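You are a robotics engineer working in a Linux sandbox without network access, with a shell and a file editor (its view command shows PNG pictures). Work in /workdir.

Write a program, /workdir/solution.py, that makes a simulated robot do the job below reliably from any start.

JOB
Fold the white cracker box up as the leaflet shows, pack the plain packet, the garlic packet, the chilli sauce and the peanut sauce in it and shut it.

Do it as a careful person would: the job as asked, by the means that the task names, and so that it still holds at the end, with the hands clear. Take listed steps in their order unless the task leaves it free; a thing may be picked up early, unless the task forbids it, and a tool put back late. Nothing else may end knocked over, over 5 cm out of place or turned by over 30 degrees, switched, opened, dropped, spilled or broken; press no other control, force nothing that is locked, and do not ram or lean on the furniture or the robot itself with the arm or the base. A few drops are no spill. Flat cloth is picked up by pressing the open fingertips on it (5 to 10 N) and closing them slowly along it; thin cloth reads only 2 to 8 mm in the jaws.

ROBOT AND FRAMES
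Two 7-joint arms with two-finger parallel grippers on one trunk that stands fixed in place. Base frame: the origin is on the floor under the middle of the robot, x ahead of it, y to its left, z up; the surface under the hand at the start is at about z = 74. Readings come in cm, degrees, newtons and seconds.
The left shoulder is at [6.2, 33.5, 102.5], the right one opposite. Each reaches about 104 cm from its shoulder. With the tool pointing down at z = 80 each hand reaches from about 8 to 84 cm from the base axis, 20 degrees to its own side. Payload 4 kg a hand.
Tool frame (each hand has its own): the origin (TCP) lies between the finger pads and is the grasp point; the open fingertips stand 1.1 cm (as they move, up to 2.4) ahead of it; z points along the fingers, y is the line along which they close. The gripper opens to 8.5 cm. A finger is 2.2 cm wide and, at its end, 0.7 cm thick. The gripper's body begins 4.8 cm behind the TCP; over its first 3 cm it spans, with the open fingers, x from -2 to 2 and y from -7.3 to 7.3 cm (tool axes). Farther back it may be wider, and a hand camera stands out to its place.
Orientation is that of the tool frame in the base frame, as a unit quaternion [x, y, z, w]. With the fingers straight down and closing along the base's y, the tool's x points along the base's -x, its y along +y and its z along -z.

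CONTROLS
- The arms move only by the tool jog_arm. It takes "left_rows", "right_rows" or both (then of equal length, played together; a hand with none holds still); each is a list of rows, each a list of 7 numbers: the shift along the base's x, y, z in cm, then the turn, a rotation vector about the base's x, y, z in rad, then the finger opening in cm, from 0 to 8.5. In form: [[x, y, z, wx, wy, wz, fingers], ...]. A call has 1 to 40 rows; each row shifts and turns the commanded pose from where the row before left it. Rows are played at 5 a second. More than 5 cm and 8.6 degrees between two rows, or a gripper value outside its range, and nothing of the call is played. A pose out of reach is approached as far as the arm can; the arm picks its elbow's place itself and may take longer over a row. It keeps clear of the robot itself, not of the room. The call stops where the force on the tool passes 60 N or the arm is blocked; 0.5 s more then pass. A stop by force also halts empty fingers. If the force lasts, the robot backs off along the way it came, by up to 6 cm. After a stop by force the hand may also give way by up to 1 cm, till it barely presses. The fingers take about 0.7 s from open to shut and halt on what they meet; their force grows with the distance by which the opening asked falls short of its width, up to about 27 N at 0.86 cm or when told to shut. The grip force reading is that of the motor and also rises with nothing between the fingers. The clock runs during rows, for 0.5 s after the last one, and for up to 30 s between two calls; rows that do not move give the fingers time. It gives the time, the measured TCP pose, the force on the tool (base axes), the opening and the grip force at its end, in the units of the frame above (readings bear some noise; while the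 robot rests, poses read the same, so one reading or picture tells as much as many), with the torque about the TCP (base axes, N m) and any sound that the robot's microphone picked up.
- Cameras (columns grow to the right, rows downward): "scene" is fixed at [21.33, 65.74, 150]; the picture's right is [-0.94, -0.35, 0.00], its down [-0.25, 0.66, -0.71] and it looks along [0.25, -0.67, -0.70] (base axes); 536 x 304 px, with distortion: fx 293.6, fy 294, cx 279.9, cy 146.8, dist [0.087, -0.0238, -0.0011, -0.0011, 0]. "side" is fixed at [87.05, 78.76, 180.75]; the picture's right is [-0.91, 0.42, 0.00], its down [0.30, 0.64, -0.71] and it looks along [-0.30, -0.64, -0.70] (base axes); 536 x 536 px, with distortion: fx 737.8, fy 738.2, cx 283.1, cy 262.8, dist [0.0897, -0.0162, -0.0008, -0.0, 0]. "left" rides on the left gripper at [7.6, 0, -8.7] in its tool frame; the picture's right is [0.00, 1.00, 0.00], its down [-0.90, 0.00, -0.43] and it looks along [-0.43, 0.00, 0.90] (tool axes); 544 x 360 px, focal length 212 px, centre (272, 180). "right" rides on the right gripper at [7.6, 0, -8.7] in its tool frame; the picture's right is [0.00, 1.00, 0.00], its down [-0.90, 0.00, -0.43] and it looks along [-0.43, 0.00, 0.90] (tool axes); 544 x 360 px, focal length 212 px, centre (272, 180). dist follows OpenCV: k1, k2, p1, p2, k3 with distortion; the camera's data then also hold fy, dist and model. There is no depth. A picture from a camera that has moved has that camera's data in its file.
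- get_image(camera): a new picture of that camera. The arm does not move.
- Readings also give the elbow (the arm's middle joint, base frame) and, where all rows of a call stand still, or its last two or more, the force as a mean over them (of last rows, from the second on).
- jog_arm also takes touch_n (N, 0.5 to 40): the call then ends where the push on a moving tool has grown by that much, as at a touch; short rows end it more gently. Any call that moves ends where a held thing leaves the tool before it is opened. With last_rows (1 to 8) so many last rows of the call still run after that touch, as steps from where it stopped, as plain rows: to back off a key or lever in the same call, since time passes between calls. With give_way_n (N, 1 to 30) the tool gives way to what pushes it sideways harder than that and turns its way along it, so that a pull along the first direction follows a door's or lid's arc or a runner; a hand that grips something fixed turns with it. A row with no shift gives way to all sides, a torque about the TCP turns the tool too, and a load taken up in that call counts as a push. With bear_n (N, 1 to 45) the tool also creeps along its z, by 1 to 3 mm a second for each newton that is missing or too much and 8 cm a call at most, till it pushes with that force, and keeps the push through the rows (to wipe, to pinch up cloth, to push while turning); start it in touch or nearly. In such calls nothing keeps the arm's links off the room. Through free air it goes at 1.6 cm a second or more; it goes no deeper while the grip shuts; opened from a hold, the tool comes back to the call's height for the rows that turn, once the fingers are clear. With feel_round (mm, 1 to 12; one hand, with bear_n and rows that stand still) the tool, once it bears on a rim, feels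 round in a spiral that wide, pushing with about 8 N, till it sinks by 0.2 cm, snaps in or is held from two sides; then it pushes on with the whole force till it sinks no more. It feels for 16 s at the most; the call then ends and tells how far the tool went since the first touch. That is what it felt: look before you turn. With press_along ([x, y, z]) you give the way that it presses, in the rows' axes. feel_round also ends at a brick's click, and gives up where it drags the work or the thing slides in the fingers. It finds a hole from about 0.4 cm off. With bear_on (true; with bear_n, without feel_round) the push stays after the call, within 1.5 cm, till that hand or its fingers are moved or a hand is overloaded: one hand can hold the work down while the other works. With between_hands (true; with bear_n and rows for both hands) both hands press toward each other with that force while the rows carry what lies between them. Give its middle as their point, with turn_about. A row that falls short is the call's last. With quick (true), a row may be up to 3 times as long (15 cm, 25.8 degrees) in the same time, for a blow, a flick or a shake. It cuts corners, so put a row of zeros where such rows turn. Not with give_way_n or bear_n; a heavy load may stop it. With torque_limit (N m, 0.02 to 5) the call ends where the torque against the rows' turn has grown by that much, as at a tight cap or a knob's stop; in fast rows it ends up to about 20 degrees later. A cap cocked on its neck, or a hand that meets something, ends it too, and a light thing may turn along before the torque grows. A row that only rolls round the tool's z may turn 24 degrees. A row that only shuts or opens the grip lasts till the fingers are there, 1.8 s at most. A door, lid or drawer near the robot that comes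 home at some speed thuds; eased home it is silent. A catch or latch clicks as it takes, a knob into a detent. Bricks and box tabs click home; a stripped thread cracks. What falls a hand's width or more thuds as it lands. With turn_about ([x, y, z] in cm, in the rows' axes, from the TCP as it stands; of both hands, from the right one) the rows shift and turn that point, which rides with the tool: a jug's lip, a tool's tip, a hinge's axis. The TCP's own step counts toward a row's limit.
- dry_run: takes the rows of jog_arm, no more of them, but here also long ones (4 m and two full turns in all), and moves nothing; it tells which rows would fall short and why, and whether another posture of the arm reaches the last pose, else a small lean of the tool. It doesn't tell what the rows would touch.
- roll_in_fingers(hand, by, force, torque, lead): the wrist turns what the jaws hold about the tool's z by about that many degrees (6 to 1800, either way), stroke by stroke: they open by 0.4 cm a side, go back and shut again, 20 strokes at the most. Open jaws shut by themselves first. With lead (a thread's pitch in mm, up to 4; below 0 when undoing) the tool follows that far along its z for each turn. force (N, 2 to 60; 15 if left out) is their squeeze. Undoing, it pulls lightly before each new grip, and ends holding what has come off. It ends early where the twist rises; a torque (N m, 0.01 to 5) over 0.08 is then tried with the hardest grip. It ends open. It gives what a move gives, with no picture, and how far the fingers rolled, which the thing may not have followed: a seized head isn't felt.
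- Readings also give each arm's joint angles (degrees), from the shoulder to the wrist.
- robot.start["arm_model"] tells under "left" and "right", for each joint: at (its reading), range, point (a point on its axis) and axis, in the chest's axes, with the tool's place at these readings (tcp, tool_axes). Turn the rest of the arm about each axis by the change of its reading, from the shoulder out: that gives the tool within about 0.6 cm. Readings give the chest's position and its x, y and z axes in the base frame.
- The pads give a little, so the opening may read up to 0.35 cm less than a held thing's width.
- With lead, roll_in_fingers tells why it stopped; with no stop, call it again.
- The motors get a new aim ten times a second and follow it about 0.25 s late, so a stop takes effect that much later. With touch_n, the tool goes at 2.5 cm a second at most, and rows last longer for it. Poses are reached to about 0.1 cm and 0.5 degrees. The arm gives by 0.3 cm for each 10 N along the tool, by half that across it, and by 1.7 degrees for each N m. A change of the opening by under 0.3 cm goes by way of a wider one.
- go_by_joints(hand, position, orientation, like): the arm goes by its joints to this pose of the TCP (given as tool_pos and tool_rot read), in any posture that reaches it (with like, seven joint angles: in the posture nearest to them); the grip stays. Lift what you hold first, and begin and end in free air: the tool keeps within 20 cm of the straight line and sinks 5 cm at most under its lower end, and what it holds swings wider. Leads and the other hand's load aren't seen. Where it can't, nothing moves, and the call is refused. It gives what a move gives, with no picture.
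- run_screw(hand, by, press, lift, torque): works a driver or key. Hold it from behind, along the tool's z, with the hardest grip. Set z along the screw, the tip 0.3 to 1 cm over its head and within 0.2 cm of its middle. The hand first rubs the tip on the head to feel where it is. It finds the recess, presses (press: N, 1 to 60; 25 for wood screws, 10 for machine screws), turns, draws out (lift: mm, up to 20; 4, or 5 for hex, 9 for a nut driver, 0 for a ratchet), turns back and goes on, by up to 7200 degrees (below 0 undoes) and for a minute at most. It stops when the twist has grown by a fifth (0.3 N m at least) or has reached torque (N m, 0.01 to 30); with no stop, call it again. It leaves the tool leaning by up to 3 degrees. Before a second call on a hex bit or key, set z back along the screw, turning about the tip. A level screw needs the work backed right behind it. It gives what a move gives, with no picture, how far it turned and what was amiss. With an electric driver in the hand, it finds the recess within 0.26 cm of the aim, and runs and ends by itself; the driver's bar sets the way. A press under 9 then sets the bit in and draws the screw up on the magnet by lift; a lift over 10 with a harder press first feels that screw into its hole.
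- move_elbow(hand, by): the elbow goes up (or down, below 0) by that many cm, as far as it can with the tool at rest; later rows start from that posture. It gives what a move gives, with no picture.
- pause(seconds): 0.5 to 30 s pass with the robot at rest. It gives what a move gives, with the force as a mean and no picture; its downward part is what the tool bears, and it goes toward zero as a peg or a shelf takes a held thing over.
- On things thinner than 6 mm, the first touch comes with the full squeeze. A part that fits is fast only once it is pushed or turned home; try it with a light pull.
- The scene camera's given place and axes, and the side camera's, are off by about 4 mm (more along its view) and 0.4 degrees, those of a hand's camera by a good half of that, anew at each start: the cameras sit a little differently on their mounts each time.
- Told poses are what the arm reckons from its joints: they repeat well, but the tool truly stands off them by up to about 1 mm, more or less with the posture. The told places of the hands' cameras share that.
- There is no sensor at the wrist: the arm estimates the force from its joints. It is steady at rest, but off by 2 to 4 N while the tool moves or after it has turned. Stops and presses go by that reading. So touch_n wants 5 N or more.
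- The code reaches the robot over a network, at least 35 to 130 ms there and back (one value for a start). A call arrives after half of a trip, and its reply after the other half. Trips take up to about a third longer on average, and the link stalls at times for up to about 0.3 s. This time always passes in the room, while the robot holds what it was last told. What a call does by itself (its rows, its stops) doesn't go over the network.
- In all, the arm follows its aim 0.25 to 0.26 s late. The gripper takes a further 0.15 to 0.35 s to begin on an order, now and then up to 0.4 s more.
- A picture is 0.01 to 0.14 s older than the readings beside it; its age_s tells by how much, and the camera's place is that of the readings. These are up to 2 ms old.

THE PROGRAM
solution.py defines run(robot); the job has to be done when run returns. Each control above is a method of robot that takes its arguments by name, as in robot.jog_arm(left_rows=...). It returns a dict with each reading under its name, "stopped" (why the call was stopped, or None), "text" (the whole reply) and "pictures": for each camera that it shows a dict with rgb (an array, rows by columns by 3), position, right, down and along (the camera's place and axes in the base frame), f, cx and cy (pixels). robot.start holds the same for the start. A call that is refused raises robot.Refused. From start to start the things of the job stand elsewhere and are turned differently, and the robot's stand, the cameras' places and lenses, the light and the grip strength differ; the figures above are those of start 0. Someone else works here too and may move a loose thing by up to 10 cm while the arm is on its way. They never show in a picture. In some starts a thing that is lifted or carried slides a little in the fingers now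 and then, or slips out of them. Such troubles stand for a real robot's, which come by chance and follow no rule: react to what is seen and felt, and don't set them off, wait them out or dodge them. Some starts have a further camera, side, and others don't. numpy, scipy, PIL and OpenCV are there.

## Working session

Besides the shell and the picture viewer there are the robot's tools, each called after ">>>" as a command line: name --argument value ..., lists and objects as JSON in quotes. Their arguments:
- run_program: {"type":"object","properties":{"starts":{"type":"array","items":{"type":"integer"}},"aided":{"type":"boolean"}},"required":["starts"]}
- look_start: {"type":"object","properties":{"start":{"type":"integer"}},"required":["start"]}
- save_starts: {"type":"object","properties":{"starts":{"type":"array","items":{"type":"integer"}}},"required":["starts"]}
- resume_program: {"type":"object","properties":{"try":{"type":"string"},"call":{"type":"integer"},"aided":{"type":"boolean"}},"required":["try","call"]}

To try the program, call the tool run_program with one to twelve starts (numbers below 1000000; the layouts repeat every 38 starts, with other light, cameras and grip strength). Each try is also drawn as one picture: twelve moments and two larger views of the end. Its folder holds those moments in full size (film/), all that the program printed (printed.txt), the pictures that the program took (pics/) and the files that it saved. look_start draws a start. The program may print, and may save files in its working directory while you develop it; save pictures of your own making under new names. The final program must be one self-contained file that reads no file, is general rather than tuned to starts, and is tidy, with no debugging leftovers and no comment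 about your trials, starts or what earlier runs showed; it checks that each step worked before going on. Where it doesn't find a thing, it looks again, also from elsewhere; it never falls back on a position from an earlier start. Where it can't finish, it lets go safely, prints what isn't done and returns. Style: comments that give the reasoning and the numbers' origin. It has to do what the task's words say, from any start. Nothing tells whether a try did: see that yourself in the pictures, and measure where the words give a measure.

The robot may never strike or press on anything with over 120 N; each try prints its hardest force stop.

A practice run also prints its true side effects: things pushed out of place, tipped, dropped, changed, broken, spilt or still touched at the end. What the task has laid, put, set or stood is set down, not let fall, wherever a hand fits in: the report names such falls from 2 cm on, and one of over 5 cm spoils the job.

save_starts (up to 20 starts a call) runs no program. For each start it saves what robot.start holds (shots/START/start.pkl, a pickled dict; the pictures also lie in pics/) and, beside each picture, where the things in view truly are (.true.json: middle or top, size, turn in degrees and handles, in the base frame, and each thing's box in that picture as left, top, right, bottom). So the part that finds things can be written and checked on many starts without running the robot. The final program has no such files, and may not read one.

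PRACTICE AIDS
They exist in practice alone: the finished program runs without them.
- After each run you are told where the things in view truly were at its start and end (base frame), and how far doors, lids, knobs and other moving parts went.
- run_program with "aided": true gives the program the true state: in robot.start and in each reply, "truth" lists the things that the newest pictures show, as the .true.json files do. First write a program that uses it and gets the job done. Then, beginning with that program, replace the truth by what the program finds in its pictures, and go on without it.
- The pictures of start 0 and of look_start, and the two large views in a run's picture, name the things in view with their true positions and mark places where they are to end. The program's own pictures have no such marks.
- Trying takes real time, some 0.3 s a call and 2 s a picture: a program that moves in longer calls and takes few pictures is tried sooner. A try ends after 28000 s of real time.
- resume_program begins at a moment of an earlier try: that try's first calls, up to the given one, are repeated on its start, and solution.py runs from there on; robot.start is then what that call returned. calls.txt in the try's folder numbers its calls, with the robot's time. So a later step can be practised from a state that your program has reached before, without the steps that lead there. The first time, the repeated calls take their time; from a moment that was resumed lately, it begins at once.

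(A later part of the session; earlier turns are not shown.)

```bash
cd /workdir && cat src/00_head.py src/10_model.py src/20_vision.py src/24_table.py
```

```text
"""Fold the cracker box, pack the four goods in it and shut it.

Lengths are cm, angles degrees, forces newtons. Most places are given in the box's
frame: the origin lies on the table under the middle of the box's floor, y points to
the lid, z up, and x to the side that is farther from the robot.
"""
import re

import cv2
import numpy as np
from scipy.optimize import least_squares
from scipy.spatial.transform import Rotation as Rot

EX, EY, UP = np.eye(3)
DOWN = -UP
TABLE_Z = 74.0      # height of the surface under the hands, as the job states it
ATTEMPTS = 5
HANDS = ('left', 'right')
OTHER = {'left': 'right', 'right': 'left'}


class Trouble(Exception):
    """A step did not work and could not be put right."""


def vec(*parts):
    return np.array(parts, float)


def unit(v):
    return np.asarray(v, float) / np.linalg.norm(v)


def cs(angle):
    return np.cos(np.radians(angle)), np.sin(np.radians(angle))


def wrap(angle, period=360.0):
    return (angle + period / 2) % period - period / 2


def turn(axis, angle):
    return Rot.from_rotvec(unit(axis) * np.radians(angle))


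def tool(fingers, camera):
    """Orientation with the fingers along one direction and the camera towards another."""
    z = unit(fingers)
    x = unit(camera - z * (camera @ z))
    return Rot.from_matrix(np.column_stack([x, np.cross(z, x), z]))


class Frame:
    """A place and a heading on the table."""

    def __init__(self, x, y, yaw):
        self.pose = vec(x, y, yaw)
        self.origin = vec(x, y, TABLE_Z)
        self.yaw = yaw
        self.rot = turn(UP, yaw)

    def world(self, points):
        return self.origin + self.rot.apply(points)

    def local(self, points):
        return (np.asarray(points) - self.origin) @ self.rot.as_matrix()


# ---------------------------------------------------------------------------------------
# The blank. Its measures were read off pictures of the flat card.
# ---------------------------------------------------------------------------------------

CARD = 0.3          # thickness; the creases lie at half of it
SIDE_X, SIDE_LEN = 9.65, 4.85
EAR_Y = 7.8
FRONT_Y, TOP_Y, INNER_Y, TABS_Y = -8.15, -12.97, -13.64, -18.35
BACK_Y, LID_Y, FLAP_Y, FLAP_LEN = 8.17, 12.98, 28.23, 4.05
WING_X, WING_LEN = 9.19, 4.05
TAB_X = 5.3
WALL_TOP = 5.1      # height of the folded walls
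NEAR, FAR = -1, 1   # the sign of x on the two sides of the box


def _strip(y0, half0, y1, half1):
    return [(-half0, y0), (half0, y0), (half1, y1), (-half1, y1)]


def _panels():
    """name: (parent, point on the crease, direction away from it, convex outline)"""
    panels = {
        'floor': (None, None, None, _strip(FRONT_Y, SIDE_X, BACK_Y, SIDE_X)),
        'front': ('floor', EY * FRONT_Y, -EY, _strip(TOP_Y, 9.6, FRONT_Y, 9.6)),
        'top': ('front', EY * TOP_Y, -EY, _strip(INNER_Y, 9.45, TOP_Y, 9.45)),
        'inner': ('top', EY * INNER_Y, -EY, _strip(TABS_Y, 9.1, INNER_Y, 9.4)),
        'back': ('floor', EY * BACK_Y, EY, _strip(BACK_Y, 9.6, LID_Y, 9.6)),
        'lid': ('back', EY * LID_Y, EY, _strip(LID_Y, 9.25, FLAP_Y, 9.25)),
        'flap': ('lid', EY * FLAP_Y, EY, _strip(FLAP_Y, 8.8, FLAP_Y + FLAP_LEN, 7.6)),
    }
    for s in (NEAR, FAR):
        def mirrored(points):
            return [(s * x, y) for x, y in points]
        edge = SIDE_X + SIDE_LEN
        panels['side', s] = ('floor', EX * s * SIDE_X, EX * s, mirrored(
            [(SIDE_X, -EAR_Y), (edge, -EAR_Y), (edge, EAR_Y), (SIDE_X, EAR_Y)]))
        panels['front ear', s] = (('side', s), -EY * EAR_Y, -EY, mirrored(
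            [(9.9, -EAR_Y), (14.3, -EAR_Y), (14.3, -11.9), (13.3, -13.85), (9.9, -13.85)]))
        panels['back ear', s] = (('side', s), EY * EAR_Y, EY, mirrored(
            [(9.9, EAR_Y), (14.3, EAR_Y), (14.3, 11.35), (13.3, 13.35), (9.9, 13.35)]))
        panels['tab', s] = ('inner', None, None, mirrored(
            [(3.7, TABS_Y), (6.9, TABS_Y), (6.7, TABS_Y - 0.28), (3.9, TABS_Y - 0.28)]))
        panels['wing', s] = ('lid', EX * s * WING_X, EX * s, mirrored(
            [(WING_X, 13.4), (10.4, 13.9), (11.2, 14.6), (12.5, 16.4), (13.24, 17.9),
             (13.24, 26.1), (WING_X, 27.6)]))
    return panels


PANELS = _panels()


def card_faces(frame, angles):
    """Both faces of every panel in the base frame, for the given crease angles."""
    moved, faces = {None: (frame.rot.as_matrix(), frame.origin)}, {}
    for name, (parent, crease, outward, outline) in PANELS.items():
        rot, shift = moved[parent]
        if angles.get(name):
            fold = turn(np.cross(outward, UP), angles[name]).as_matrix()
            pivot = crease + UP * CARD / 2
            rot, shift = rot @ fold, shift + rot @ (pivot - fold @ pivot)
        moved[name] = rot, shift
        flat = np.array([[(x, y, z) for x, y in outline] for z in (0.0, CARD)])
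        faces[name] = flat @ rot.T + shift
    return faces


def lid_point(back, lid, along, inside=0.0):
    """(y, z) of a point of the lid, so far from its crease and so far off its inner face."""
    (c1, s1), (c2, s2) = cs(back), cs(back + lid)
    wall = LID_Y - BACK_Y
    return (BACK_Y + wall * c1 + along * c2 - inside * s2,
            CARD / 2 + wall * s1 + along * s2 + inside * c2)


# ---------------------------------------------------------------------------------------
# Seeing. Ratios of the colour channels do not change in shadow: log(R/B) is about 0.6
# higher on the wooden table than on the white card, whatever the light's cast.
# ---------------------------------------------------------------------------------------

# Where the open or shut fingers can be in a hand camera's picture (columns, rows).
OWN_FINGERS = np.array([[(0, 360), (0, 275), (120, 250), (160, 200), (200, 205), (195, 300),
                         (349, 300), (344, 205), (384, 200), (424, 250), (544, 275), (544, 360)],
                        [(0, 360), (0, 330), (130, 285), (215, 250), (245, 205), (260, 205),
                         (284, 205), (299, 205), (329, 250), (414, 285), (544, 330), (544, 360)]])
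BLEED = 0.5         # pixels by which bright card seems to reach beyond its edge
MAP_STEP = 0.5      # cell size of the views from above
MAP_X, MAP_Y = np.meshgrid(np.arange(10, 110, MAP_STEP), np.arange(-70, 100, MAP_STEP),
                           indexing='ij')
MAP = np.dstack([MAP_X, MAP_Y, np.full_like(MAP_X, TABLE_Z)])


class View:
    """A picture with its camera. `mount` corrects a hand camera's told place."""

    def __init__(self, camera, picture, opening=0.0, mount=None):
        self.camera, self.told = camera, picture
        self.hand = hand = camera if camera in HANDS else None
        self.mount = np.zeros(6) if mount is None else mount
        self.axes = np.array([picture['right'], picture['down'], picture['along']], float)
        self.focal = vec(picture['f'], picture.get('fy') or picture['f'])
        self.centre = vec(picture['cx'], picture['cy'])
        log = np.log(cv2.GaussianBlur(picture['rgb'].astype(np.float32), (0, 0), 0.7) + 4)
        # Channels: warmth, redness (green against the mean of red and blue), brightness.
        self.colour = np.dstack([log[..., 0] - log[..., 2],
                                 (log[..., 0] + log[..., 2]) / 2 - log[..., 1], log.mean(2)])
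        if hand:
            own = np.zeros(log.shape[:2], np.uint8)
            cv2.fillPoly(own, list(OWN_FINGERS[slice(1, 2) if opening < 1 else slice(0, 1)]), 1)
            if 1 <= opening < 8:
                own[200:] = 1
            self.colour[own > 0] = np.nan

    def place(self, mount=None):
        mount = self.mount if mount is None else mount
        return (self.told['position'] + mount[:3] @ self.axes,
                Rot.from_rotvec(np.radians(mount[3:])).as_matrix() @ self.axes)

    def project(self, points, mount=None):
        eye, axes = self.place(mount)
        local = (points - eye) @ axes.T
        depth = np.where(local[..., 2] > 1, local[..., 2], np.nan)
        x, y = local[..., 0] / depth, local[..., 1] / depth
        if self.told.get('dist') is not None:
            k1, k2, p1, p2, k3 = self.told['dist']
            r = x * x + y * y
            r = np.where(r < 2.2, r, np.nan)    # farther out the lens formula folds back
            gain = 1 + k1 * r + k2 * r ** 2 + k3 * r ** 3
            x, y = (x * gain + 2 * p1 * x * y + p2 * (r + 2 * x * x),
                    y * gain + p1 * (r + 2 * y * y) + 2 * p2 * x * y)
        return np.stack([x, y], -1) * self.focal + self.centre

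    def rays(self, pixels):
        """The directions in which a hand camera sees the pixels."""
        flat = (pixels - self.centre) / self.focal
        return np.concatenate([flat, np.ones_like(flat[..., :1])], -1) @ self.place()[1]

    def sample(self, pixels):
        """Colours at a two-dimensional array of pixels; NaN where nothing is seen."""
        at = np.nan_to_num(pixels - 0.25, nan=-9).astype(np.float32)
        return cv2.remap(self.colour, at[..., 0], at[..., 1], cv2.INTER_LINEAR,
                         borderValue=(np.nan,) * 3)

    def at(self, points):
        return self.sample(self.project(points))


def paint(polygons):
    """Mask on the map's grid of polygons given in the base frame."""
    mask = np.zeros(MAP_X.shape, np.uint8)
    for polygon in polygons:
        cells = (polygon[:, :2] - MAP[0, 0, :2]) / MAP_STEP
        cv2.fillConvexPoly(mask, np.round(cells[:, ::-1] * 16).astype(np.int32), 1, shift=4)
    return mask


def footprint(frame, angles):
    return paint(faces[1] for faces in card_faces(frame, angles).values())


def behind(eye, points, height=TABLE_Z):
    """Where the rays from the eye through the points meet a level plane."""
    return eye + (points - eye) * ((height - eye[2]) / (points - eye)[..., 2])[..., None]


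def grown(mask, by):
    size = 2 * int(round(by / MAP_STEP)) + 1
    return cv2.dilate(mask, cv2.getStructuringElement(cv2.MORPH_ELLIPSE, (size, size)))


def search_box(view, frame, angles, turns, within):
    """Rough pose of the box so far round `frame`, and how well it matches (0 to 1).

    Tries the headings `turns` off that of `frame`, with the outline that the box shows there.
    """
    warmth = view.at(MAP + UP * CARD)[::2, ::2, 0]
    known = np.isfinite(warmth)
    if known.sum() < 500:
        return frame, 0.0
    low, high = np.percentile(warmth[known], (12, 85))
    pale = np.nan_to_num(np.clip(2.5 * ((low + high) / 2 - warmth) / (high - low), -1, 1))
    reach, best = 37, (frame, 0.0)  # the blank with its border lies within 37 of the origin
    pale = np.pad(pale.astype(np.float32), reach)
    middle, eye = np.array(MAP_X.shape) // 4, view.place()[0]
    shift = MAP[2 * middle[0], 2 * middle[1]] - frame.origin
    for yaw in frame.yaw + turns:
        faces = card_faces(Frame(*frame.origin[:2], yaw), angles)
        inside = paint(behind(eye, both[1], TABLE_Z + CARD) + shift for both in faces.values())
        border = grown(inside, 2.5) - inside
        # Card inside and wood all round weigh the same, so a white wall scores nothing.
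        pattern = cv2.blur(inside / inside.sum() - border / border.sum(), (2, 2))[::2, ::2] * 2
        pattern = pattern[middle[0] - reach:middle[0] + reach + 1,
                          middle[1] - reach:middle[1] + reach + 1]
        score = cv2.matchTemplate(pale, pattern.astype(np.float32), cv2.TM_CCORR)
        score[np.linalg.norm(MAP[::2, ::2] - frame.origin, axis=2) > within] = 0
        i, j = np.unravel_index(score.argmax(), score.shape)
        if score[i, j] > best[1]:
            best = Frame(*MAP[2 * i, 2 * j, :2], wrap(yaw)), float(score[i, j])
    return best


def silhouette(view, faces):
    mask = np.zeros(view.colour.shape[:2], np.uint8)
    for both in faces.values():
        corners = view.project(both.reshape(-1, 3))
        if np.isfinite(corners).all():
            hull = cv2.convexHull(np.round(corners.clip(-5000, 5000) * 16).astype(np.int32))
            cv2.fillConvexPoly(mask, hull, 1, shift=4)
    return mask


def crease_angle(view, frame, angles, wood, name):
    """The angle of one crease at which the box covers most card and least wood in a view.

    Pale pixels count as card only where the map `wood` says that wood lies behind them.
    """
    eye, rays = view.place()[0], view.rays(np.indices(view.colour.shape[1::-1]).T)
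    cells = (behind(eye, eye + rays)[..., :2] - MAP[0, 0, :2]).astype(np.float32) / MAP_STEP
    backed = cv2.remap(wood.astype(np.uint8), cells[..., 1], cells[..., 0], cv2.INTER_NEAREST)
    warmth, light = view.colour[..., 0], view.colour[..., 2]
    inside = silhouette(view, card_faces(frame, angles)) > 0
    card, bright = np.nanmedian(warmth[inside]), np.nanpercentile(light[inside], 75)
    pale = np.nan_to_num(np.clip((card + 0.3 - warmth) / 0.15, -1, 1))
    other_hand = light < bright - 1.3
    pale[(pale > 0) & (other_hand | (backed == 0))] = 0
    tried = np.arange(0, 131, 4.0)
    score = np.array([pale[silhouette(view, card_faces(frame, {**angles, name: t})) > 0].sum()
                      for t in tried])
    # Of angles that look alike, the expected one is taken.
    return tried[(score - 0.5 * np.abs(tried - angles.get(name, 0))).argmax()]


def ear_angle(view, frame, angles, name):
    """The angle of an ear that stands in, by its brown upper edge over the white card; or None."""
    tried, ridges = np.arange(50, 121, 1.5), []
    for angle in tried:
        back, front = card_faces(frame, {**angles, name: angle})[name]
        edge = np.linspace(*(back + front)[1:3] / 2, 14)[3:]
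        across = np.multiply.outer((-1.6, 0, 1.6), front[0] - back[0])
        before, on, after = view.at(edge + across[:, None])[..., 0]
        # Up to half of the edge may have wood behind it.
        ridges.append(np.percentile(np.nan_to_num(on - np.maximum(before, after)), 70))
    return tried[np.argmax(ridges)] if max(ridges) > 0.05 else None


def _rim_samples():
    """Points about 0.7 apart on every panel's outline, as weights of its corners."""
    weights = {}
    for name, (_, _, _, outline) in PANELS.items():
        corners, eye = np.array(outline), np.eye(len(outline))
        at, along = [], []
        for a in range(len(corners)):
            b = (a + 1) % len(corners)
            count = int(np.linalg.norm(corners[b] - corners[a]) / 0.7)
            for t in (np.arange(count) + 1) / (count + 1):
                at.append(eye[a] * (1 - t) + eye[b] * t)
                along.append((eye[b] - eye[a]) / np.linalg.norm(corners[b] - corners[a]))
        weights[name] = np.array(at), np.array(along)
    return weights


RIM = _rim_samples()
RIM_PANEL = [name for name, (at, _) in RIM.items() for _ in at]


def _on_crease(name):
    """Which rim samples of a panel lie on its own crease or on that of a panel hanging on it."""
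    points = RIM[name][0] @ np.array(PANELS[name][3])
    creases = [(crease, outward) for other, (parent, crease, outward, _) in PANELS.items()
               if name in (other, parent) and crease is not None]
    return np.any([np.abs((points - crease[:2]) @ outward[:2]) < 0.1 for crease, outward in creases]
                  + [np.zeros(len(points), bool)], axis=0)


RIM_CUT = ~np.concatenate([_on_crease(name) for name in PANELS])


def rim_points(faces):
    return np.concatenate([RIM[name][0] @ both for name, both in faces.items()], axis=1)


def behind_card(eye, points, faces):
    """Which of the rays from the eye through the points meet the card."""
    rays, hit = points - eye, np.zeros(len(points), bool)
    for both in faces.values():
        for face in both:
            sides = rays @ np.cross(face - eye, np.roll(face, -1, 0) - eye).T
            hit |= (sides > 0).all(1) | (sides < 0).all(1)
    return hit


def skyline(view, faces):
    """The rim samples that bound the box in a view: index, face, pixel, outward normal."""
    eye, _ = view.place()
    points = rim_points(faces)
    along = np.concatenate([RIM[name][1] @ both[0] for name, both in faces.items()])
    middles = np.array([faces[name].mean((0, 1)) for name in RIM_PANEL])
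    out = np.cross(points[0] - eye, along)
    out *= (np.sign(((points[0] - middles) * out).sum(1)) / np.linalg.norm(out, axis=1))[:, None]
    thick = (points[1] - points[0]) / CARD
    outer = ((thick * out).sum(1) > 0).astype(int)
    # A cut edge is as brown as the wood, so where it is in sight the white ends before it.
    across = points[0] - middles
    across -= along * (across * along).sum(1)[:, None]
    across -= thick * (across * thick).sum(1)[:, None]
    brown = RIM_CUT & (((eye - points[0]) * across).sum(1) > 0)
    face, index = np.where(brown, 1 - outer, outer), np.arange(len(outer))
    strips = view.project(points.mean(0)[brown])
    points, outmost = points[face, index], points[outer, index]
    pixels = view.project(points)
    tangent = view.project(points + along * 0.1) - pixels
    normal = tangent[:, ::-1] * (1, -1) / np.linalg.norm(tangent, axis=1)[:, None]
    normal *= np.sign(((view.project(points + out * 0.1) - pixels) * normal).sum(1))[:, None]
    keep = np.isfinite(normal).all(1)
    keep &= brown | ~(np.linalg.norm(pixels[:, None] - strips, axis=2) < 4).any(1)
    for beyond in (0.08, 0.6):
        keep &= ~behind_card(eye, outmost + out * beyond, faces)
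    return index[keep], face[keep], pixels[keep], normal[keep]


def card_edges(view, faces, reach):
    """Where card gives way to wood within `reach` pixels of the expected skyline."""
    index, face, pixels, normal = skyline(view, faces)
    if not len(index):
        return index, face, pixels, normal, np.zeros(0, bool), np.zeros(0, bool)
    steps = np.arange(-reach - 3, reach + 3.1, 0.5)
    colour = view.sample(pixels[:, None] + steps[:, None] * normal[:, None])
    warmth, light = colour[..., 0], colour[..., 2]
    count = len(steps) - 12

    def band(values, start):
        return sum(values[:, start + k:start + k + count] for k in range(6)) / 6
    rise = band(warmth, 7) - band(warmth, 0)
    seen = np.isfinite(rise[:, count // 2])
    # The other hand is as colourless as card, but much darker than the wood beside it.
    rise = np.where(band(light, 0) > band(light, 7) - 0.45, np.nan_to_num(rise), 0)
    best = np.clip((rise - 0.004 * np.abs(steps[6:-6])).argmax(1), 1, count - 2)
    rows = np.arange(len(best))
    before, peak, after = (rise[rows, best + k] for k in (-1, 0, 1))
    found = (peak > 0.2) & (peak >= before) & (peak >= after)
    offset = steps[best + 6] + 0.25 * (before - after) / np.minimum(before - 2 * peak + after, -1e-6)
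    return index, face, pixels + offset[:, None] * normal, normal, found, seen


def fit_box(views, frame, angles, loose=(), calibrate=False, reaches=(12, 6, 3, 3)):
    """Fit the box's outline to views of one moment.

    `loose` names crease angles to measure as well; with `calibrate` the mounts of the hand
    cameras are corrected in place. Gives frame, angles and the numbers of rim samples that
    were matched and that were in view.
    """
    loose, angles = list(loose), dict(angles)
    mounts = {v.hand: v.mount for v in views if v.hand} if calibrate else {}
    start = np.r_[frame.pose, BLEED, [angles.get(n, 0.0) for n in loose], *mounts.values()]
    prior = np.r_[start[:4 + len(loose)], np.zeros(6 * len(mounts))]
    # Spreads: pose, bleed (pixels), angles, and mounts as the job gives them (0.25, 0.25).
    spread = np.r_[3, 3, 8, 0.3, [8] * len(loose), [0.25] * 6 * len(mounts)]

    def unpack(p):
        angles.update(zip(loose, p[4:]))
        return (card_faces(Frame(*p[:3]), angles),
                dict(zip(mounts, p[4 + len(loose):].reshape(-1, 6))))

    def misses(p):
        faces, trial = unpack(p)
        points = rim_points(faces)
        return [((view.project(points[face, index], trial.get(view.hand)) - pixels) * normal)
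                .sum(1) + p[3] for view, (index, face, pixels, normal, _, _) in zip(views, edges)]

    def residuals(p):
        # Stray edges count less and less. Neighbouring samples share most of their error, so
        # each is given no more weight than that of a reading good to 3 pixels.
        miss = np.concatenate([np.nan_to_num(m[e[4]]) for m, e in zip(misses(p), edges)])
        soft = reach / 5
        return np.r_[np.sign(miss) * soft * np.sqrt(np.log1p((miss / soft) ** 2)) / 3,
                     (p - prior) / spread]

    p = start
    for reach in reaches:
        edges = [card_edges(view, unpack(p)[0], reach) for view in views]
        p = least_squares(residuals, p, x_scale=spread, max_nfev=12).x
        for hand, mount in unpack(p)[1].items():
            mounts[hand][:] = mount
    matched = sum((e[4] & (np.abs(m) < 1.5)).sum() for m, e in zip(misses(p), edges))
    return Frame(*p[:3]), angles, matched, sum(e[5].sum() for e in edges)


class Table:
    """What the views have shown of the table: free wood, its near edge and its right end."""

    def __init__(self):
        self.colour = {}    # camera: the wood's colour, taken from a ring round the blank
        self.free, self.card, self.clutter = np.zeros((3, *MAP_X.shape), bool)
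        self.frame = None   # at the corner where the near edge meets the wall, x along the wall
        self.likeness = []

    def add(self, view, frame, over_racks=False):
        seen, card = view.at(MAP), footprint(frame, {})
        known = np.isfinite(seen[..., 0])
        ring = seen[(grown(card, 5) > grown(card, 1.5)) & known]
        if len(ring) > (400 if view.camera in self.colour else 100):
            self.colour[view.camera] = np.median(ring, 0)
        self.card = grown(card, 1) > 0
        if view.camera in self.colour:
            off = cv2.blur(np.nan_to_num(seen - self.colour[view.camera]), (3, 3))
            known = (grown(1 - known.astype(np.uint8), 0.5) | grown(card, 1)) == 0
            # Shadows are warmer and darker. The floor is as warm as the table, but redder.
            wood = (np.abs(off - (0.1, 0, -0.2)) < (0.3, 0.04, 0.9)).all(2)
            self.free |= known & wood
            # Beyond the lid stand racks of thin posts, between which every cell shows wood in
            # some view. There one view from close above is enough to count a cell as taken.
            if over_racks:
                beyond = self.frame.local(MAP)[..., 1] > self.frame.local(frame.world(EY * 24))[1]
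                self.clutter = known & ~wood & beyond
            likeness = np.exp(-((off / (0.25, 0.04, 0.8)) ** 2).sum(2))
            self.likeness.append(np.where(known, likeness, np.nan))

    def find_borders(self, frame):
        """The two square lines at which the views agree best that the wood ends."""
        slopes = np.nansum([np.gradient(v) for v in self.likeness], axis=0)
        cells = MAP[..., :2] - frame.origin[:2]
        close = np.linalg.norm(cells, axis=2) < 70
        cells, slopes, free = cells[close], slopes[:, close].T, self.free[close]

        def border(normal, near, far, top=None):
            bins = np.arange(-far, -near, MAP_STEP)
            weights = slopes @ normal * (1 if top is None else top)
            rise = np.histogram(cells @ normal, bins, weights=weights)[0]
            rise = np.convolve(rise, (1, 2, 3, 3, 3, 2, 1), 'same') / 3
            if top is not None:     # a row of goods makes a line too, but has wood beyond it
                beyond = np.histogram(cells[top & free] @ normal + 3, bins)[0].cumsum()
                rise *= np.exp(-beyond * MAP_STEP ** 2 / 200)
            return rise.max(), bins[rise.argmax()] + MAP_STEP / 2
        best = 0
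        for heading in frame.yaw + np.arange(-40, 41):
            inward, leftward = vec(*cs(heading)), vec(*cs(heading + 90))
            first, edge = border(inward, 6, 32)
            second, end = border(leftward, 25, 65, cells @ inward > edge)
            if first + second > best:
                best = first + second
                self.frame = Frame(*(frame.origin[:2] + edge * inward + end * leftward), heading)

    def top(self):
        return self.frame.local(MAP)[..., 0] > 1.5

    def wood(self):
        return (self.free | self.card) & self.top()

    def room(self, outlines=(), least=2.0):
        """A function that gives the distance of points from whatever stands on the table
        and is at least so wide."""
        top = self.top()

        def without_specks(mask, size):
            return cv2.morphologyEx(mask.astype(np.uint8), cv2.MORPH_OPEN, np.ones((size, size)))
        # The racks' wooden feet reach about 3 beyond their posts.
        taken = without_specks(top & ~self.free, int(least / MAP_STEP))
        taken |= grown(without_specks(top & self.clutter, 2), 3)
        taken[self.card] = 0
        taken |= paint(outlines)
        field = (cv2.distanceTransform(1 - taken, cv2.DIST_L2, 5)
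                 - cv2.distanceTransform(taken, cv2.DIST_L2, 5)) * MAP_STEP

        def room(points):
            cells = np.round((points[..., :2] - MAP[0, 0, :2]) / MAP_STEP).astype(int)
            cells = cells.clip(0, np.array(field.shape) - 1)
            return field[cells[..., 0], cells[..., 1]]
        return room
```

```bash
cd /workdir && cat src/30_arms.py src/40_bench.py
```

```text
# ---------------------------------------------------------------------------------------
# Moving.
# ---------------------------------------------------------------------------------------

FINGER_HALF = 1.1       # half the width of a finger, along the tool's x
FINGER_BACK = 0.75      # thickness of a fingertip, along the tool's y
WRIST_LENGTH = 31.0     # from the wrist's centre to the TCP
ARM_REACH = 73.0        # from the shoulder to the wrist's centre, with the arm stretched
LINK_RADIUS = 7.0


def tips_ahead(opening):
    """How far the fingertips stand ahead of the TCP: they swing on links 5.7 long."""
    return 2.4 + 5.715 * (np.sqrt(1 - (opening / 11.43 - 0.103) ** 2) - 0.9947)


class Pose:
    def __init__(self, position, rot, opening=0.0):
        self.position, self.rot, self.opening = np.asarray(position, float), rot, opening

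    def moved(self, by=(0, 0, 0), opening=None):
        return Pose(self.position + by, self.rot, self.opening if opening is None else opening)


class Chain:
    """Kinematics of one arm; joint angles in radians."""

    def __init__(self, start, hand):
        model, chest = start['arm_model'][hand], np.array(start['chest position'])
        axes = np.array(start['chest axes'])
        self.zero, self.limit = np.radians(model['at']), np.radians(model['range'])
        self.points = np.array(model['point']) @ axes + chest
        self.axes = np.array([unit(a) for a in model['axis']]) @ axes
        self.tcp = np.array(model['tcp']) @ axes + chest
        self.tool = Rot.from_matrix((np.array(model['tool_axes']) @ axes).T).as_matrix()
        self.shoulder = self.points[1]

    def forward(self, q):
        rot, shift, points, axes = np.eye(3), np.zeros(3), [], []
        steps = Rot.from_rotvec(self.axes * (q - self.zero)[:, None]).as_matrix()
        for point, axis, step in zip(self.points, self.axes, steps):
            points.append(rot @ point + shift)
            axes.append(rot @ axis)
            rot, shift = rot @ step, shift + rot @ (point - step @ point)
        return rot @ self.tcp + shift, rot @ self.tool, np.array(points), np.array(axes)

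    def solve(self, pose, swivel):
        """Joint angles for a pose, elbow up, with the upper arm turned by `swivel`; or None."""
        goal = pose.rot.as_matrix()
        wrist = pose.position - WRIST_LENGTH * goal[:, 2] - self.shoulder
        heading = np.arctan2(wrist[1], wrist[0]) * self.axes[0, 2]
        q = vec(heading, 0.5, 0, 1.4, 0, 1.2, 0)
        _, rot, _, axes = self.forward(q)
        q[6] = np.arctan2(np.cross(rot[:, 0], goal[:, 0]) @ axes[6], rot[:, 0] @ goal[:, 0])
        q = self.approach(q, pose, swivel)
        return None if q is None or np.sin(q[5]) < 0 else wrap(q, 2 * np.pi)

    def approach(self, q, pose, swivel=None):
        """Go to a pose by the least joint motion, as the robot does with rows; or None."""
        goal, count = pose.rot.as_matrix(), 6 if swivel is None else 7
        for _ in range(40):
            tcp, rot, points, axes = self.forward(q)
            miss = np.r_[(pose.position - tcp) / 30, Rot.from_matrix(goal @ rot.T).as_rotvec(),
                         (swivel or 0.0) - q[2]][:count]
            if np.abs(miss).max() < 2e-3:
                return q
            jacobian = np.vstack([np.cross(axes, tcp - points).T / 30, axes.T, np.eye(7)[2]])[:count]
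            step = jacobian.T @ np.linalg.solve(jacobian @ jacobian.T + 1e-4 * np.eye(count), miss)
            q = q + step * min(1, 0.3 / np.abs(step).max())
        return None

    def body(self, q):
        """Points along the upper arm, the forearm and the wrist."""
        tcp, rot, points, _ = self.forward(q)
        knots = [points[1], points[3], points[5], tcp - 14 * rot[:, 2]]
        return np.concatenate([np.linspace(a, b, 8)[1:] for a, b in zip(knots, knots[1:])])

    def stretch(self, pose):
        return np.linalg.norm(pose.position - pose.rot.apply(UP) * WRIST_LENGTH - self.shoulder)


class Arms:
    """The robot, with the commanded poses that its relative rows add up to."""

    def __init__(self, robot):
        self.robot, self.state = robot, dict(robot.start)
        self.chain = {hand: Chain(robot.start, hand) for hand in HANDS}
        self.aim = {hand: self.pose(hand) for hand in HANDS}
        self.mount = {hand: np.zeros(6) for hand in HANDS}
        self.wall = None    # a frame whose x runs along the wall at the table's right end
        self.heard = ''
        self.carrying = False

    def pose(self, hand):
        return Pose(self.state[hand + '_tool_pos'], Rot.from_quat(self.state[hand + '_tool_rot']),
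                    float(np.clip(self.state[hand + '_opening'], 0, 8.5)))

    def force(self, hand):
        return np.array(self.state[hand + '_wrist_force'], float)

    def holds(self, hand):
        return self.pose(hand).opening > self.aim[hand].opening + 0.15

    def joints(self, hand):
        return np.radians(self.state[hand + '_joint angles'])

    def call(self, name, **arguments):
        try:
            reply = getattr(self.robot, name)(**arguments)
        except self.robot.Refused as refusal:
            raise Trouble(f'{name} was refused: {refusal}') from None
        self.state.update(reply)
        self.heard += ''.join(line for line in reply['text'].splitlines()
                              if line.startswith('heard'))
        return reply

    def view(self, camera):
        return self.as_view(camera, self.call('get_image', camera=camera)['pictures'][camera])

    def as_view(self, camera, picture):
        if camera in HANDS:
            return View(camera, picture, self.pose(camera).opening, self.mount[camera])
        return View(camera, picture)

    def wait(self, seconds):
        self.call('pause', seconds=seconds)

    def sync(self, hand):
        self.aim[hand] = self.pose(hand).moved(opening=self.aim[hand].opening)

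    def jog(self, hand, *path, step=3.5, swing=8.0, still=0, **options):
        """Follow a path of poses; a stop that was not asked for raises Trouble."""
        other = OTHER[hand]
        rows, ends, last, kept = [], [], self.aim[hand], self.aim[other]
        for pose in path:
            shift, spin = pose.position - last.position, (pose.rot * last.rot.inv()).as_rotvec()
            count = int(max(np.linalg.norm(shift) / step, np.degrees(np.linalg.norm(spin)) / swing)
                        - 1e-6) + 1
            for opening in np.linspace(last.opening, pose.opening, count + 1)[1:]:
                rows.append([*map(float, np.r_[shift, spin] / count), float(opening)])
            ends.append(len(rows))
            last = pose
        rows += [[0.0] * 6 + [float(last.opening)]] * (still + (not rows))
        for first in range(0, len(rows), 40):
            stopped = self.call('jog_arm', **{hand + '_rows': rows[first:first + 40]},
                                **options)['stopped']
            if stopped:
                break
        self.aim[hand] = last
        # A stop sets the commanded poses of both hands to the measured ones.
        for synced in HANDS if stopped else [hand] * bool(options):
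            self.sync(synced)
        lost = re.search(r'row (\d+).*left the tool', stopped or '')
        if lost and not self.carrying:
            # Card that slides out of a pinch is no loss: lean on the box again and go on.
            self.jog(other, kept, step=0.4)
            rest = [pose for pose, end in zip(path, ends) if end >= first + int(lost[1])]
            return self.jog(hand, *rest, step=step, swing=swing, still=still, **options)
        if lost or (stopped and 'touch_n' not in options):
            raise Trouble(f'a move of the {hand} hand ended early: {stopped}')
        return stopped

    def press(self, hand, force, direction, *path, still=0, **options):
        self.jog(hand, *path, still=still, bear_n=force,
                 press_along=[float(d) for d in direction], **options)

    def leave(self, hand, by, opening=None):
        """Move out of a contact. The commanded pose lies up to 2 deeper than the measured one."""
        self.sync(hand)
        self.jog(hand, self.aim[hand].moved(by, opening))
        self.sync(hand)

    def posture(self, hand, goal, then=()):
        """(cost, joint angles) for a pose, best clear of limits, wall and the other arm.

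        The poses `then`, to which rows will lead on from there, count as well.
        """
        chain, other = self.chain[hand], OTHER[hand]
        other_body = self.chain[other].body(self.joints(other))[5:]

        def cost(q):
            room = np.degrees(np.minimum(q - chain.limit[:, 0], chain.limit[:, 1] - q))
            body = chain.body(q)
            apart = np.linalg.norm(body[:, None] - other_body, axis=2).min(1)
            total = ((np.clip(20 - room, 0, None) ** 2).sum() / 100 + 100 * (room.min() < 1)
                     + (np.clip(2 * LINK_RADIUS + 8 - apart, 0, None) ** 2).sum() / 100)
            if self.wall:
                gap = self.wall.local(body)[:, 1].min()
                total += max(0, LINK_RADIUS + 9 - gap) ** 2 / 10
            return total
        best, least = None, np.inf
        for swivel in np.radians(np.arange(-60, 61, 12)):
            q = chain.solve(goal, swivel)
            if q is None or cost(q) >= 100:
                continue
            total = abs(swivel) + 0.5 * abs(swivel - self.joints(hand)[2]) + cost(q)
            for later in (chain.approach(q, pose) for pose in then):
                total += 20 if later is None else cost(later)
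            if total < least:
                best, least = q, total
        return least, best

    def travel(self, hand, goal, then=()):
        """Go through free air to a pose, by the joints if the posture has to change."""
        _, q = self.posture(hand, goal, then)
        if q is None:
            raise Trouble(f'the {hand} hand cannot reach its place')
        change = np.abs(q - self.joints(hand))
        if change[2] > 0.22 or change.max() > 0.9:
            try:
                stopped = self.call('go_by_joints', hand=hand, position=goal.position.tolist(),
                                    orientation=goal.rot.as_quat().tolist(),
                                    like=np.degrees(q).tolist())['stopped']
            except Trouble:
                stopped = None      # refused: nothing has moved, and rows may still get there
            self.sync(hand)
            if stopped:
                raise Trouble(f'a move of the {hand} hand ended early: {stopped}')
        for _ in range(2):
            self.jog(hand, goal)
            if np.linalg.norm(self.pose(hand).position - goal.position) < 1:
                return
            self.sync(hand)
        raise Trouble(f'the {hand} hand fell short of its place')


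# ---------------------------------------------------------------------------------------
# Working on the box.
# ---------------------------------------------------------------------------------------

SIDE_OF = {'left': 1, 'right': -1}      # the sign of y on which each hand stays
EASY_STRETCH = 68.0
STIFFNESS = vec(14, 14, 20)     # N per cm by which the arm gives, as measured against the table


def upright(camera):
    return tool(DOWN, camera)


def leaning(hand, angle):
    """The hand leans back to its own side, camera first, and so leaves room for the other."""
    c, s = cs(angle)
    return tool((0, -SIDE_OF[hand] * s, -c), EY * SIDE_OF[hand])


class Bench:
    """The arms and what is known of the box, with the moves that all steps share."""

    def __init__(self, robot):
        self.arms, self.table = Arms(robot), Table()
        self.frame, self.angles = None, {}
        self.springy = set()    # creases whose angles are measured anew at every look
        self.holding = None
        self.attempt = 0        # how often the present step has failed
        self.goods = {}         # name: (x, y, heading) where it was last seen on the table

    def at(self, point, rot, opening=0.0, offset=(0, 0, 0), frame=None):
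        """The pose that puts the fingertips, plus an offset in tool axes, at a point."""
        frame = frame or self.frame
        rot = frame.rot * rot
        return Pose(frame.world(point) - rot.apply(offset + UP * tips_ahead(opening)), rot, opening)

    def tip(self, hand):
        pose = self.arms.pose(hand)
        return self.frame.local(pose.position + pose.rot.apply(UP * tips_ahead(pose.opening)))

    def press(self, hand, force, direction, *path, **options):
        self.arms.press(hand, force, self.frame.rot.apply(direction), *path, **options)

    def leave(self, hand, by, opening=None):
        self.arms.leave(hand, self.frame.rot.apply(by), opening)

    def station(self, hand, point, rot, opening=0.0, then=(), frame=None):
        """Go to a place high over the table, or as near to it as the arm easily gets."""
        arms, goal = self.arms, self.at(point, rot, opening, frame=frame)
        other, side = OTHER[hand], SIDE_OF[hand]
        y = self.frame.local(goal.position)[1]
        if other != self.holding and side * (y - self.tip(other)[1]) < 17:
            self.park(other, 21 - side * y)
        inward = unit((arms.chain[hand].shoulder - goal.position) * (1, 1, 0))
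        while arms.chain[hand].stretch(goal) > EASY_STRETCH:
            goal = goal.moved(inward)
        wrist = goal.position - goal.rot.apply(UP) * WRIST_LENGTH
        goal = goal.moved(arms.wall.rot.apply(EY) * max(0, 19 - arms.wall.local(wrist)[1]))
        rise = min(goal.position[2], TABLE_Z + 22) - arms.aim[hand].position[2]
        if rise > 4:
            arms.jog(hand, arms.aim[hand].moved(UP * rise))
        arms.travel(hand, goal, then)

    def park(self, hand, aside=0.0):
        """Move a hand out of the way, to its own side of the box."""
        side, aim = SIDE_OF[hand], self.arms.aim[hand]
        self.station(hand, (-3, side * max(aside, 18 + 2 * side), 22),
                     upright((self.frame.rot.inv() * aim.rot).apply(EX)), aim.opening)

    def fit(self, view):
        """Update the box's pose from a view; search for it if it is not where it was."""
        frame, angles, matched, seen = fit_box([view], self.frame, self.angles, self.springy)
        if matched < 0.6 * seen:
            start, _ = search_box(view, self.frame, self.angles, np.arange(-30, 31, 3.0), 13)
            other = fit_box([view], start, self.angles, self.springy, reaches=(16, 10, 6, 3, 3))
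            if other[2] > matched + 10 and other[2] * seen > 1.2 * matched * other[3]:
                frame, angles, matched, seen = other
        good = matched >= max(30, 0.35 * seen)
        if good:
            self.frame, self.angles = frame, angles
        return good

    def look(self, hand, *creases):
        """Find the box, from elsewhere if need be, and measure the creases just worked on."""
        home = self.arms.aim[hand]
        for shift in ((0, 0, 0), (-4, 4 * SIDE_OF[hand], 6), (-8, 0, 12)):
            if any(shift):
                self.arms.jog(hand, home.moved(self.frame.rot.apply(shift)))
            view = self.arms.view(hand)
            if self.fit(view):
                break
        else:
            raise Trouble('the box is not to be seen')
        for name in creases:
            self.angles[name] = crease_angle(view, self.frame, self.angles, self.table.wood(), name)
            self.springy.add(name)
        if creases:
            self.fit(view)
        return view

    def survey(self):
        """Find the blank and the table, and set the hand cameras' mounts right."""
        arms = self.arms
        views = [arms.as_view(*item) for item in arms.robot.start['pictures'].items()]
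        for _ in range(3):
            finds = [search_box(view, Frame(45, 0, 0), {}, np.arange(-90, 90, 3.0), 100)
                     for view in views]
            self.frame, score = max(finds, key=lambda found: found[1])
            if score > 0.45:
                break
            for hand in HANDS:
                arms.jog(hand, arms.aim[hand].moved((2, 5 * SIDE_OF[hand] + 3, 4)))
            views = [arms.view(camera) for camera in arms.robot.start['pictures']]
        else:
            raise Trouble('the blank is not to be seen')
        self.map_table(views)
        # The right hand starts close to the wall, where a change of posture would swing it.
        square = Frame(*self.frame.origin[:2], self.table.frame.yaw)
        self.station('left', (-3, 22, 30), upright(-EX), 8.5, frame=square)
        arms.jog('right', Pose((42, -20, TABLE_Z + 30), arms.aim['right'].rot, 8.5))
        # Seen with the camera on two different sides, a mount's error and the blank's pose
        # can be told apart.
        views = []
        for hand, y, cameras in (('left', 8, (-EY, -EX)), ('right', -3, (-EY, EX))):
            for camera in cameras:
                self.station(hand, (-1, y, 29), upright(camera), 8.5, frame=square)
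                views.append(arms.view(hand))
            if hand == 'left':
                self.map_table(views)
                lid = self.table.frame.local(self.frame.world(EY * FLAP_Y))
                self.station(hand, (19, lid[1], 29), upright(-EX), 8.5, frame=self.table.frame)
                racks = arms.view(hand)
        if not self.fit(views[-1]):
            self.look('right')
        # Were the blank moved meanwhile, the earlier views would not show it at its place.
        same = [view for view in views + [racks]
                if np.abs(fit_box([view], self.frame, {})[0].pose - self.frame.pose).max() < 1.2]
        self.frame = fit_box(same, self.frame, {}, calibrate=True)[0]
        self.table.add(racks, self.frame, over_racks=True)
        self.map_table(views[2:] + [arms.view('scene')])
        self.map_table(self.seek(PACKETS + CUPS))

    def map_table(self, views):
        for view in views:
            self.table.add(view, self.frame)
        self.table.find_borders(self.frame)
        self.arms.wall = self.table.frame

    def seek(self, names):
        """Look over the table's right part from one place after another till all are seen."""
        views, missing = [], set(names)
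        # The camera looks 25 back at the fingers; with these leaning ahead it sees farther out.
        for x, y, lean in ((22, 22, 10), (38, 22, 24), (14, 22, 0), (34, 42, 24), (16, 50, 10)):
            self.station('right', (x, y, 29), turn(-EY, lean) * upright(EX), 8.5,
                         frame=self.table.frame)
            views.append(self.arms.view('right'))
            found = find_goods(views[-1], self.table.colour['right'],
                               self.arms.pose('right').position, 34)
            self.goods.update((name, found[name]) for name in missing & set(found))
            missing -= set(found)
            if not missing:
                break
        return views

    def hold(self, hand, x, y, against=(0, 0, 0)):
        """Pin the card with one fingertip and look with the other hand. Friction is about 0.3 on
        either face, so it takes 42 N, braced against the push, to bear the 21 N that lift an edge."""
        rot = leaning(hand, 30)
        for _ in range(3):
            self.release()
            if np.linalg.norm(self.tip(hand) - (x, y, 3)) > 5:
                self.station(hand, (x - 1, y + 9 * SIDE_OF[hand], 18), rot,
                             then=[self.at((x, y, 1), rot)])
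                self.look(hand)
            self.pin(hand, 42 * DOWN + 9.5 * np.asarray(against),
                     self.at((x, y + 2 * SIDE_OF[hand], 5.5), rot), self.at((x, y, 1.25), rot))
            self.look(OTHER[hand])
            if np.linalg.norm(self.tip(hand) - (x, y, 0.85)) < 2:
                return
        raise Trouble('the box does not stay under the holding finger')

    def pin(self, hand, push, *path):
        """Go down a path that ends 0.4 above the card, and lean on it by the arm's own spring.
        Unlike a regulated push, that also holds sideways."""
        arms, push = self.arms, self.frame.rot.apply(push)
        arms.jog(hand, *path, still=2)
        self.holding, idle = hand, arms.force(hand)
        shift = 0.4 * DOWN + 0.6 * push / STIFFNESS
        for _ in range(4):
            arms.jog(hand, arms.aim[hand].moved(shift), step=0.4, still=2)
            lack = push + arms.force(hand) - idle
            shift = lack / STIFFNESS
            if np.linalg.norm(lack) < 2.5:
                break
        if abs(lack[2]) > 8:
            raise Trouble('the box could not be held down')

    def release(self):
        if self.holding:
            self.arms.jog(self.holding, self.arms.aim[self.holding].moved(UP * 5))
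            self.holding = None

    def back_off(self):
        """After a mishap: set down what is carried, let go and lift both hands clear."""
        arms = self.arms
        for hand in sorted(HANDS, key=lambda hand: hand == self.holding):
            try:
                if hand == self.holding:
                    self.release()
                arms.sync(hand)
                if hand == 'right' and arms.carrying and arms.holds(hand):
                    arms.jog(hand, arms.aim[hand].moved(DOWN * (self.tip(hand)[2] - 1)),
                             step=0.5, touch_n=6)
                arms.carrying = False
                if arms.holds(hand):
                    arms.jog(hand, arms.aim[hand].moved(
                        opening=min(8.5, arms.pose(hand).opening + 1.2)), still=3)
                rise = 16 - self.tip(hand)[2]
                if rise > 0:
                    back = arms.aim[hand].moved(arms.aim[hand].rot.apply(DOWN) * min(rise, 4))
                    arms.jog(hand, back, back.moved(UP * max(0, rise - 4)))
                arms.sync(hand)
            except Trouble:
                pass    # the other hand is still to be freed
        self.holding = None

    def best_place(self, spots, reaches, from_wall):
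        """The pose for the box that leaves room at the spots (x, y, room) where fingers will
        go and has the wrists' places (hand, x, y) neither too far from the shoulder nor too near."""
        room = self.table.room([outline(*item) for item in self.goods.items()])
        table, square = self.table.frame, self.table.frame.yaw
        rim = self.frame.local(rim_points(card_faces(self.frame, self.angles))[0, ::3])
        spots, (hands, *targets) = np.array(spots, float), zip(*reaches)
        shoulders = np.array([self.arms.chain[hand].shoulder[:2] for hand in hands])
        shifts = np.stack(np.meshgrid(*[np.arange(-16, 16.1)] * 2), -1).reshape(-1, 1, 2)

        def places(points, yaw, share=1.0):
            rot = turn(UP, self.frame.yaw + share * (yaw - self.frame.yaw)).as_matrix()[:2, :2]
            return self.frame.origin[:2] + share * shifts + points[:, :2] @ rot.T

        def on_table(points):
            return (points - table.origin[:2]) @ table.rot.as_matrix()[:2, :2]

        def lack(have, want):
            return (np.clip(want - have, 0, None) ** 2).sum(1)
        best, least = None, np.inf
        for yaw in [self.frame.yaw, *(square + np.arange(-20, 21, 4))]:
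            # The floor's near edge, and the lid's, stay on the table.
            support = on_table(places(np.array([(-9.6, -8), (-9.6, 8), (-8, 26)]), yaw))[..., 0]
            reach = np.linalg.norm(places(np.array(targets).T, yaw) - shoulders, axis=2)
            cost = (sum(lack(room(places(rim, yaw, share)).min(1)[:, None], 1.0) * 20
                        for share in (0.3, 0.65, 1.0))
                    + 2 * lack(room(places(spots, yaw)), spots[:, 2]) + 2 * lack(support, 1.5)
                    + lack(-reach, -64) / 15 + 5 * lack(-reach, -70)
                    + lack(reach, 33) / 10 + 5 * lack(reach, 28)
                    + lack(on_table(places(np.zeros((1, 2)), yaw))[..., 1], from_wall) / 10
                    + ((yaw - square) / 10) ** 2 + np.linalg.norm(shifts[:, 0], axis=1) / 10)
            if yaw == self.frame.yaw:
                cost[len(cost) // 2] -= 1.5     # staying saves a grip
            if cost.min() < least:
                best = Frame(*(self.frame.origin[:2] + shifts[cost.argmin(), 0]), yaw)
                least = cost.min()
        return best

    def drag(self, hand, spot, camera, goal):
        """Slide the box to a pose by one of its walls, or as near to it as it comes."""
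        arms, rot = self.arms, upright(camera)
        lookout = vec(spot[0] / 2, spot[1] / 2, 22)
        for _ in range(3):
            if (np.abs(goal.pose - self.frame.pose) < (1.5, 1.5, 3)).all():
                return
            self.release()
            self.park(OTHER[hand])
            self.station(hand, lookout, rot, then=[self.at(spot, rot, frame=f)
                                                   for f in (self.frame, goal)])
            self.look(hand)
            arms.jog(hand, self.at(spot + UP * 6, rot, 3.5), self.at(spot, rot, 3.5))
            arms.jog(hand, self.at(spot, rot), still=3)
            way = [Frame(*pose) for pose in np.linspace(self.frame.pose, goal.pose, 6)[1:]]
            try:
                arms.jog(hand, *(self.at(spot + UP * 0.1, rot, frame=f) for f in way),
                         step=1.2, swing=3)
            except Trouble:
                pass    # the look below tells how far the box came
            self.frame = goal
            arms.jog(hand, arms.aim[hand].moved(opening=3.5), still=3)
            arms.jog(hand, arms.aim[hand].moved(UP * 7), self.at(lookout, rot))
            self.look(hand)
```

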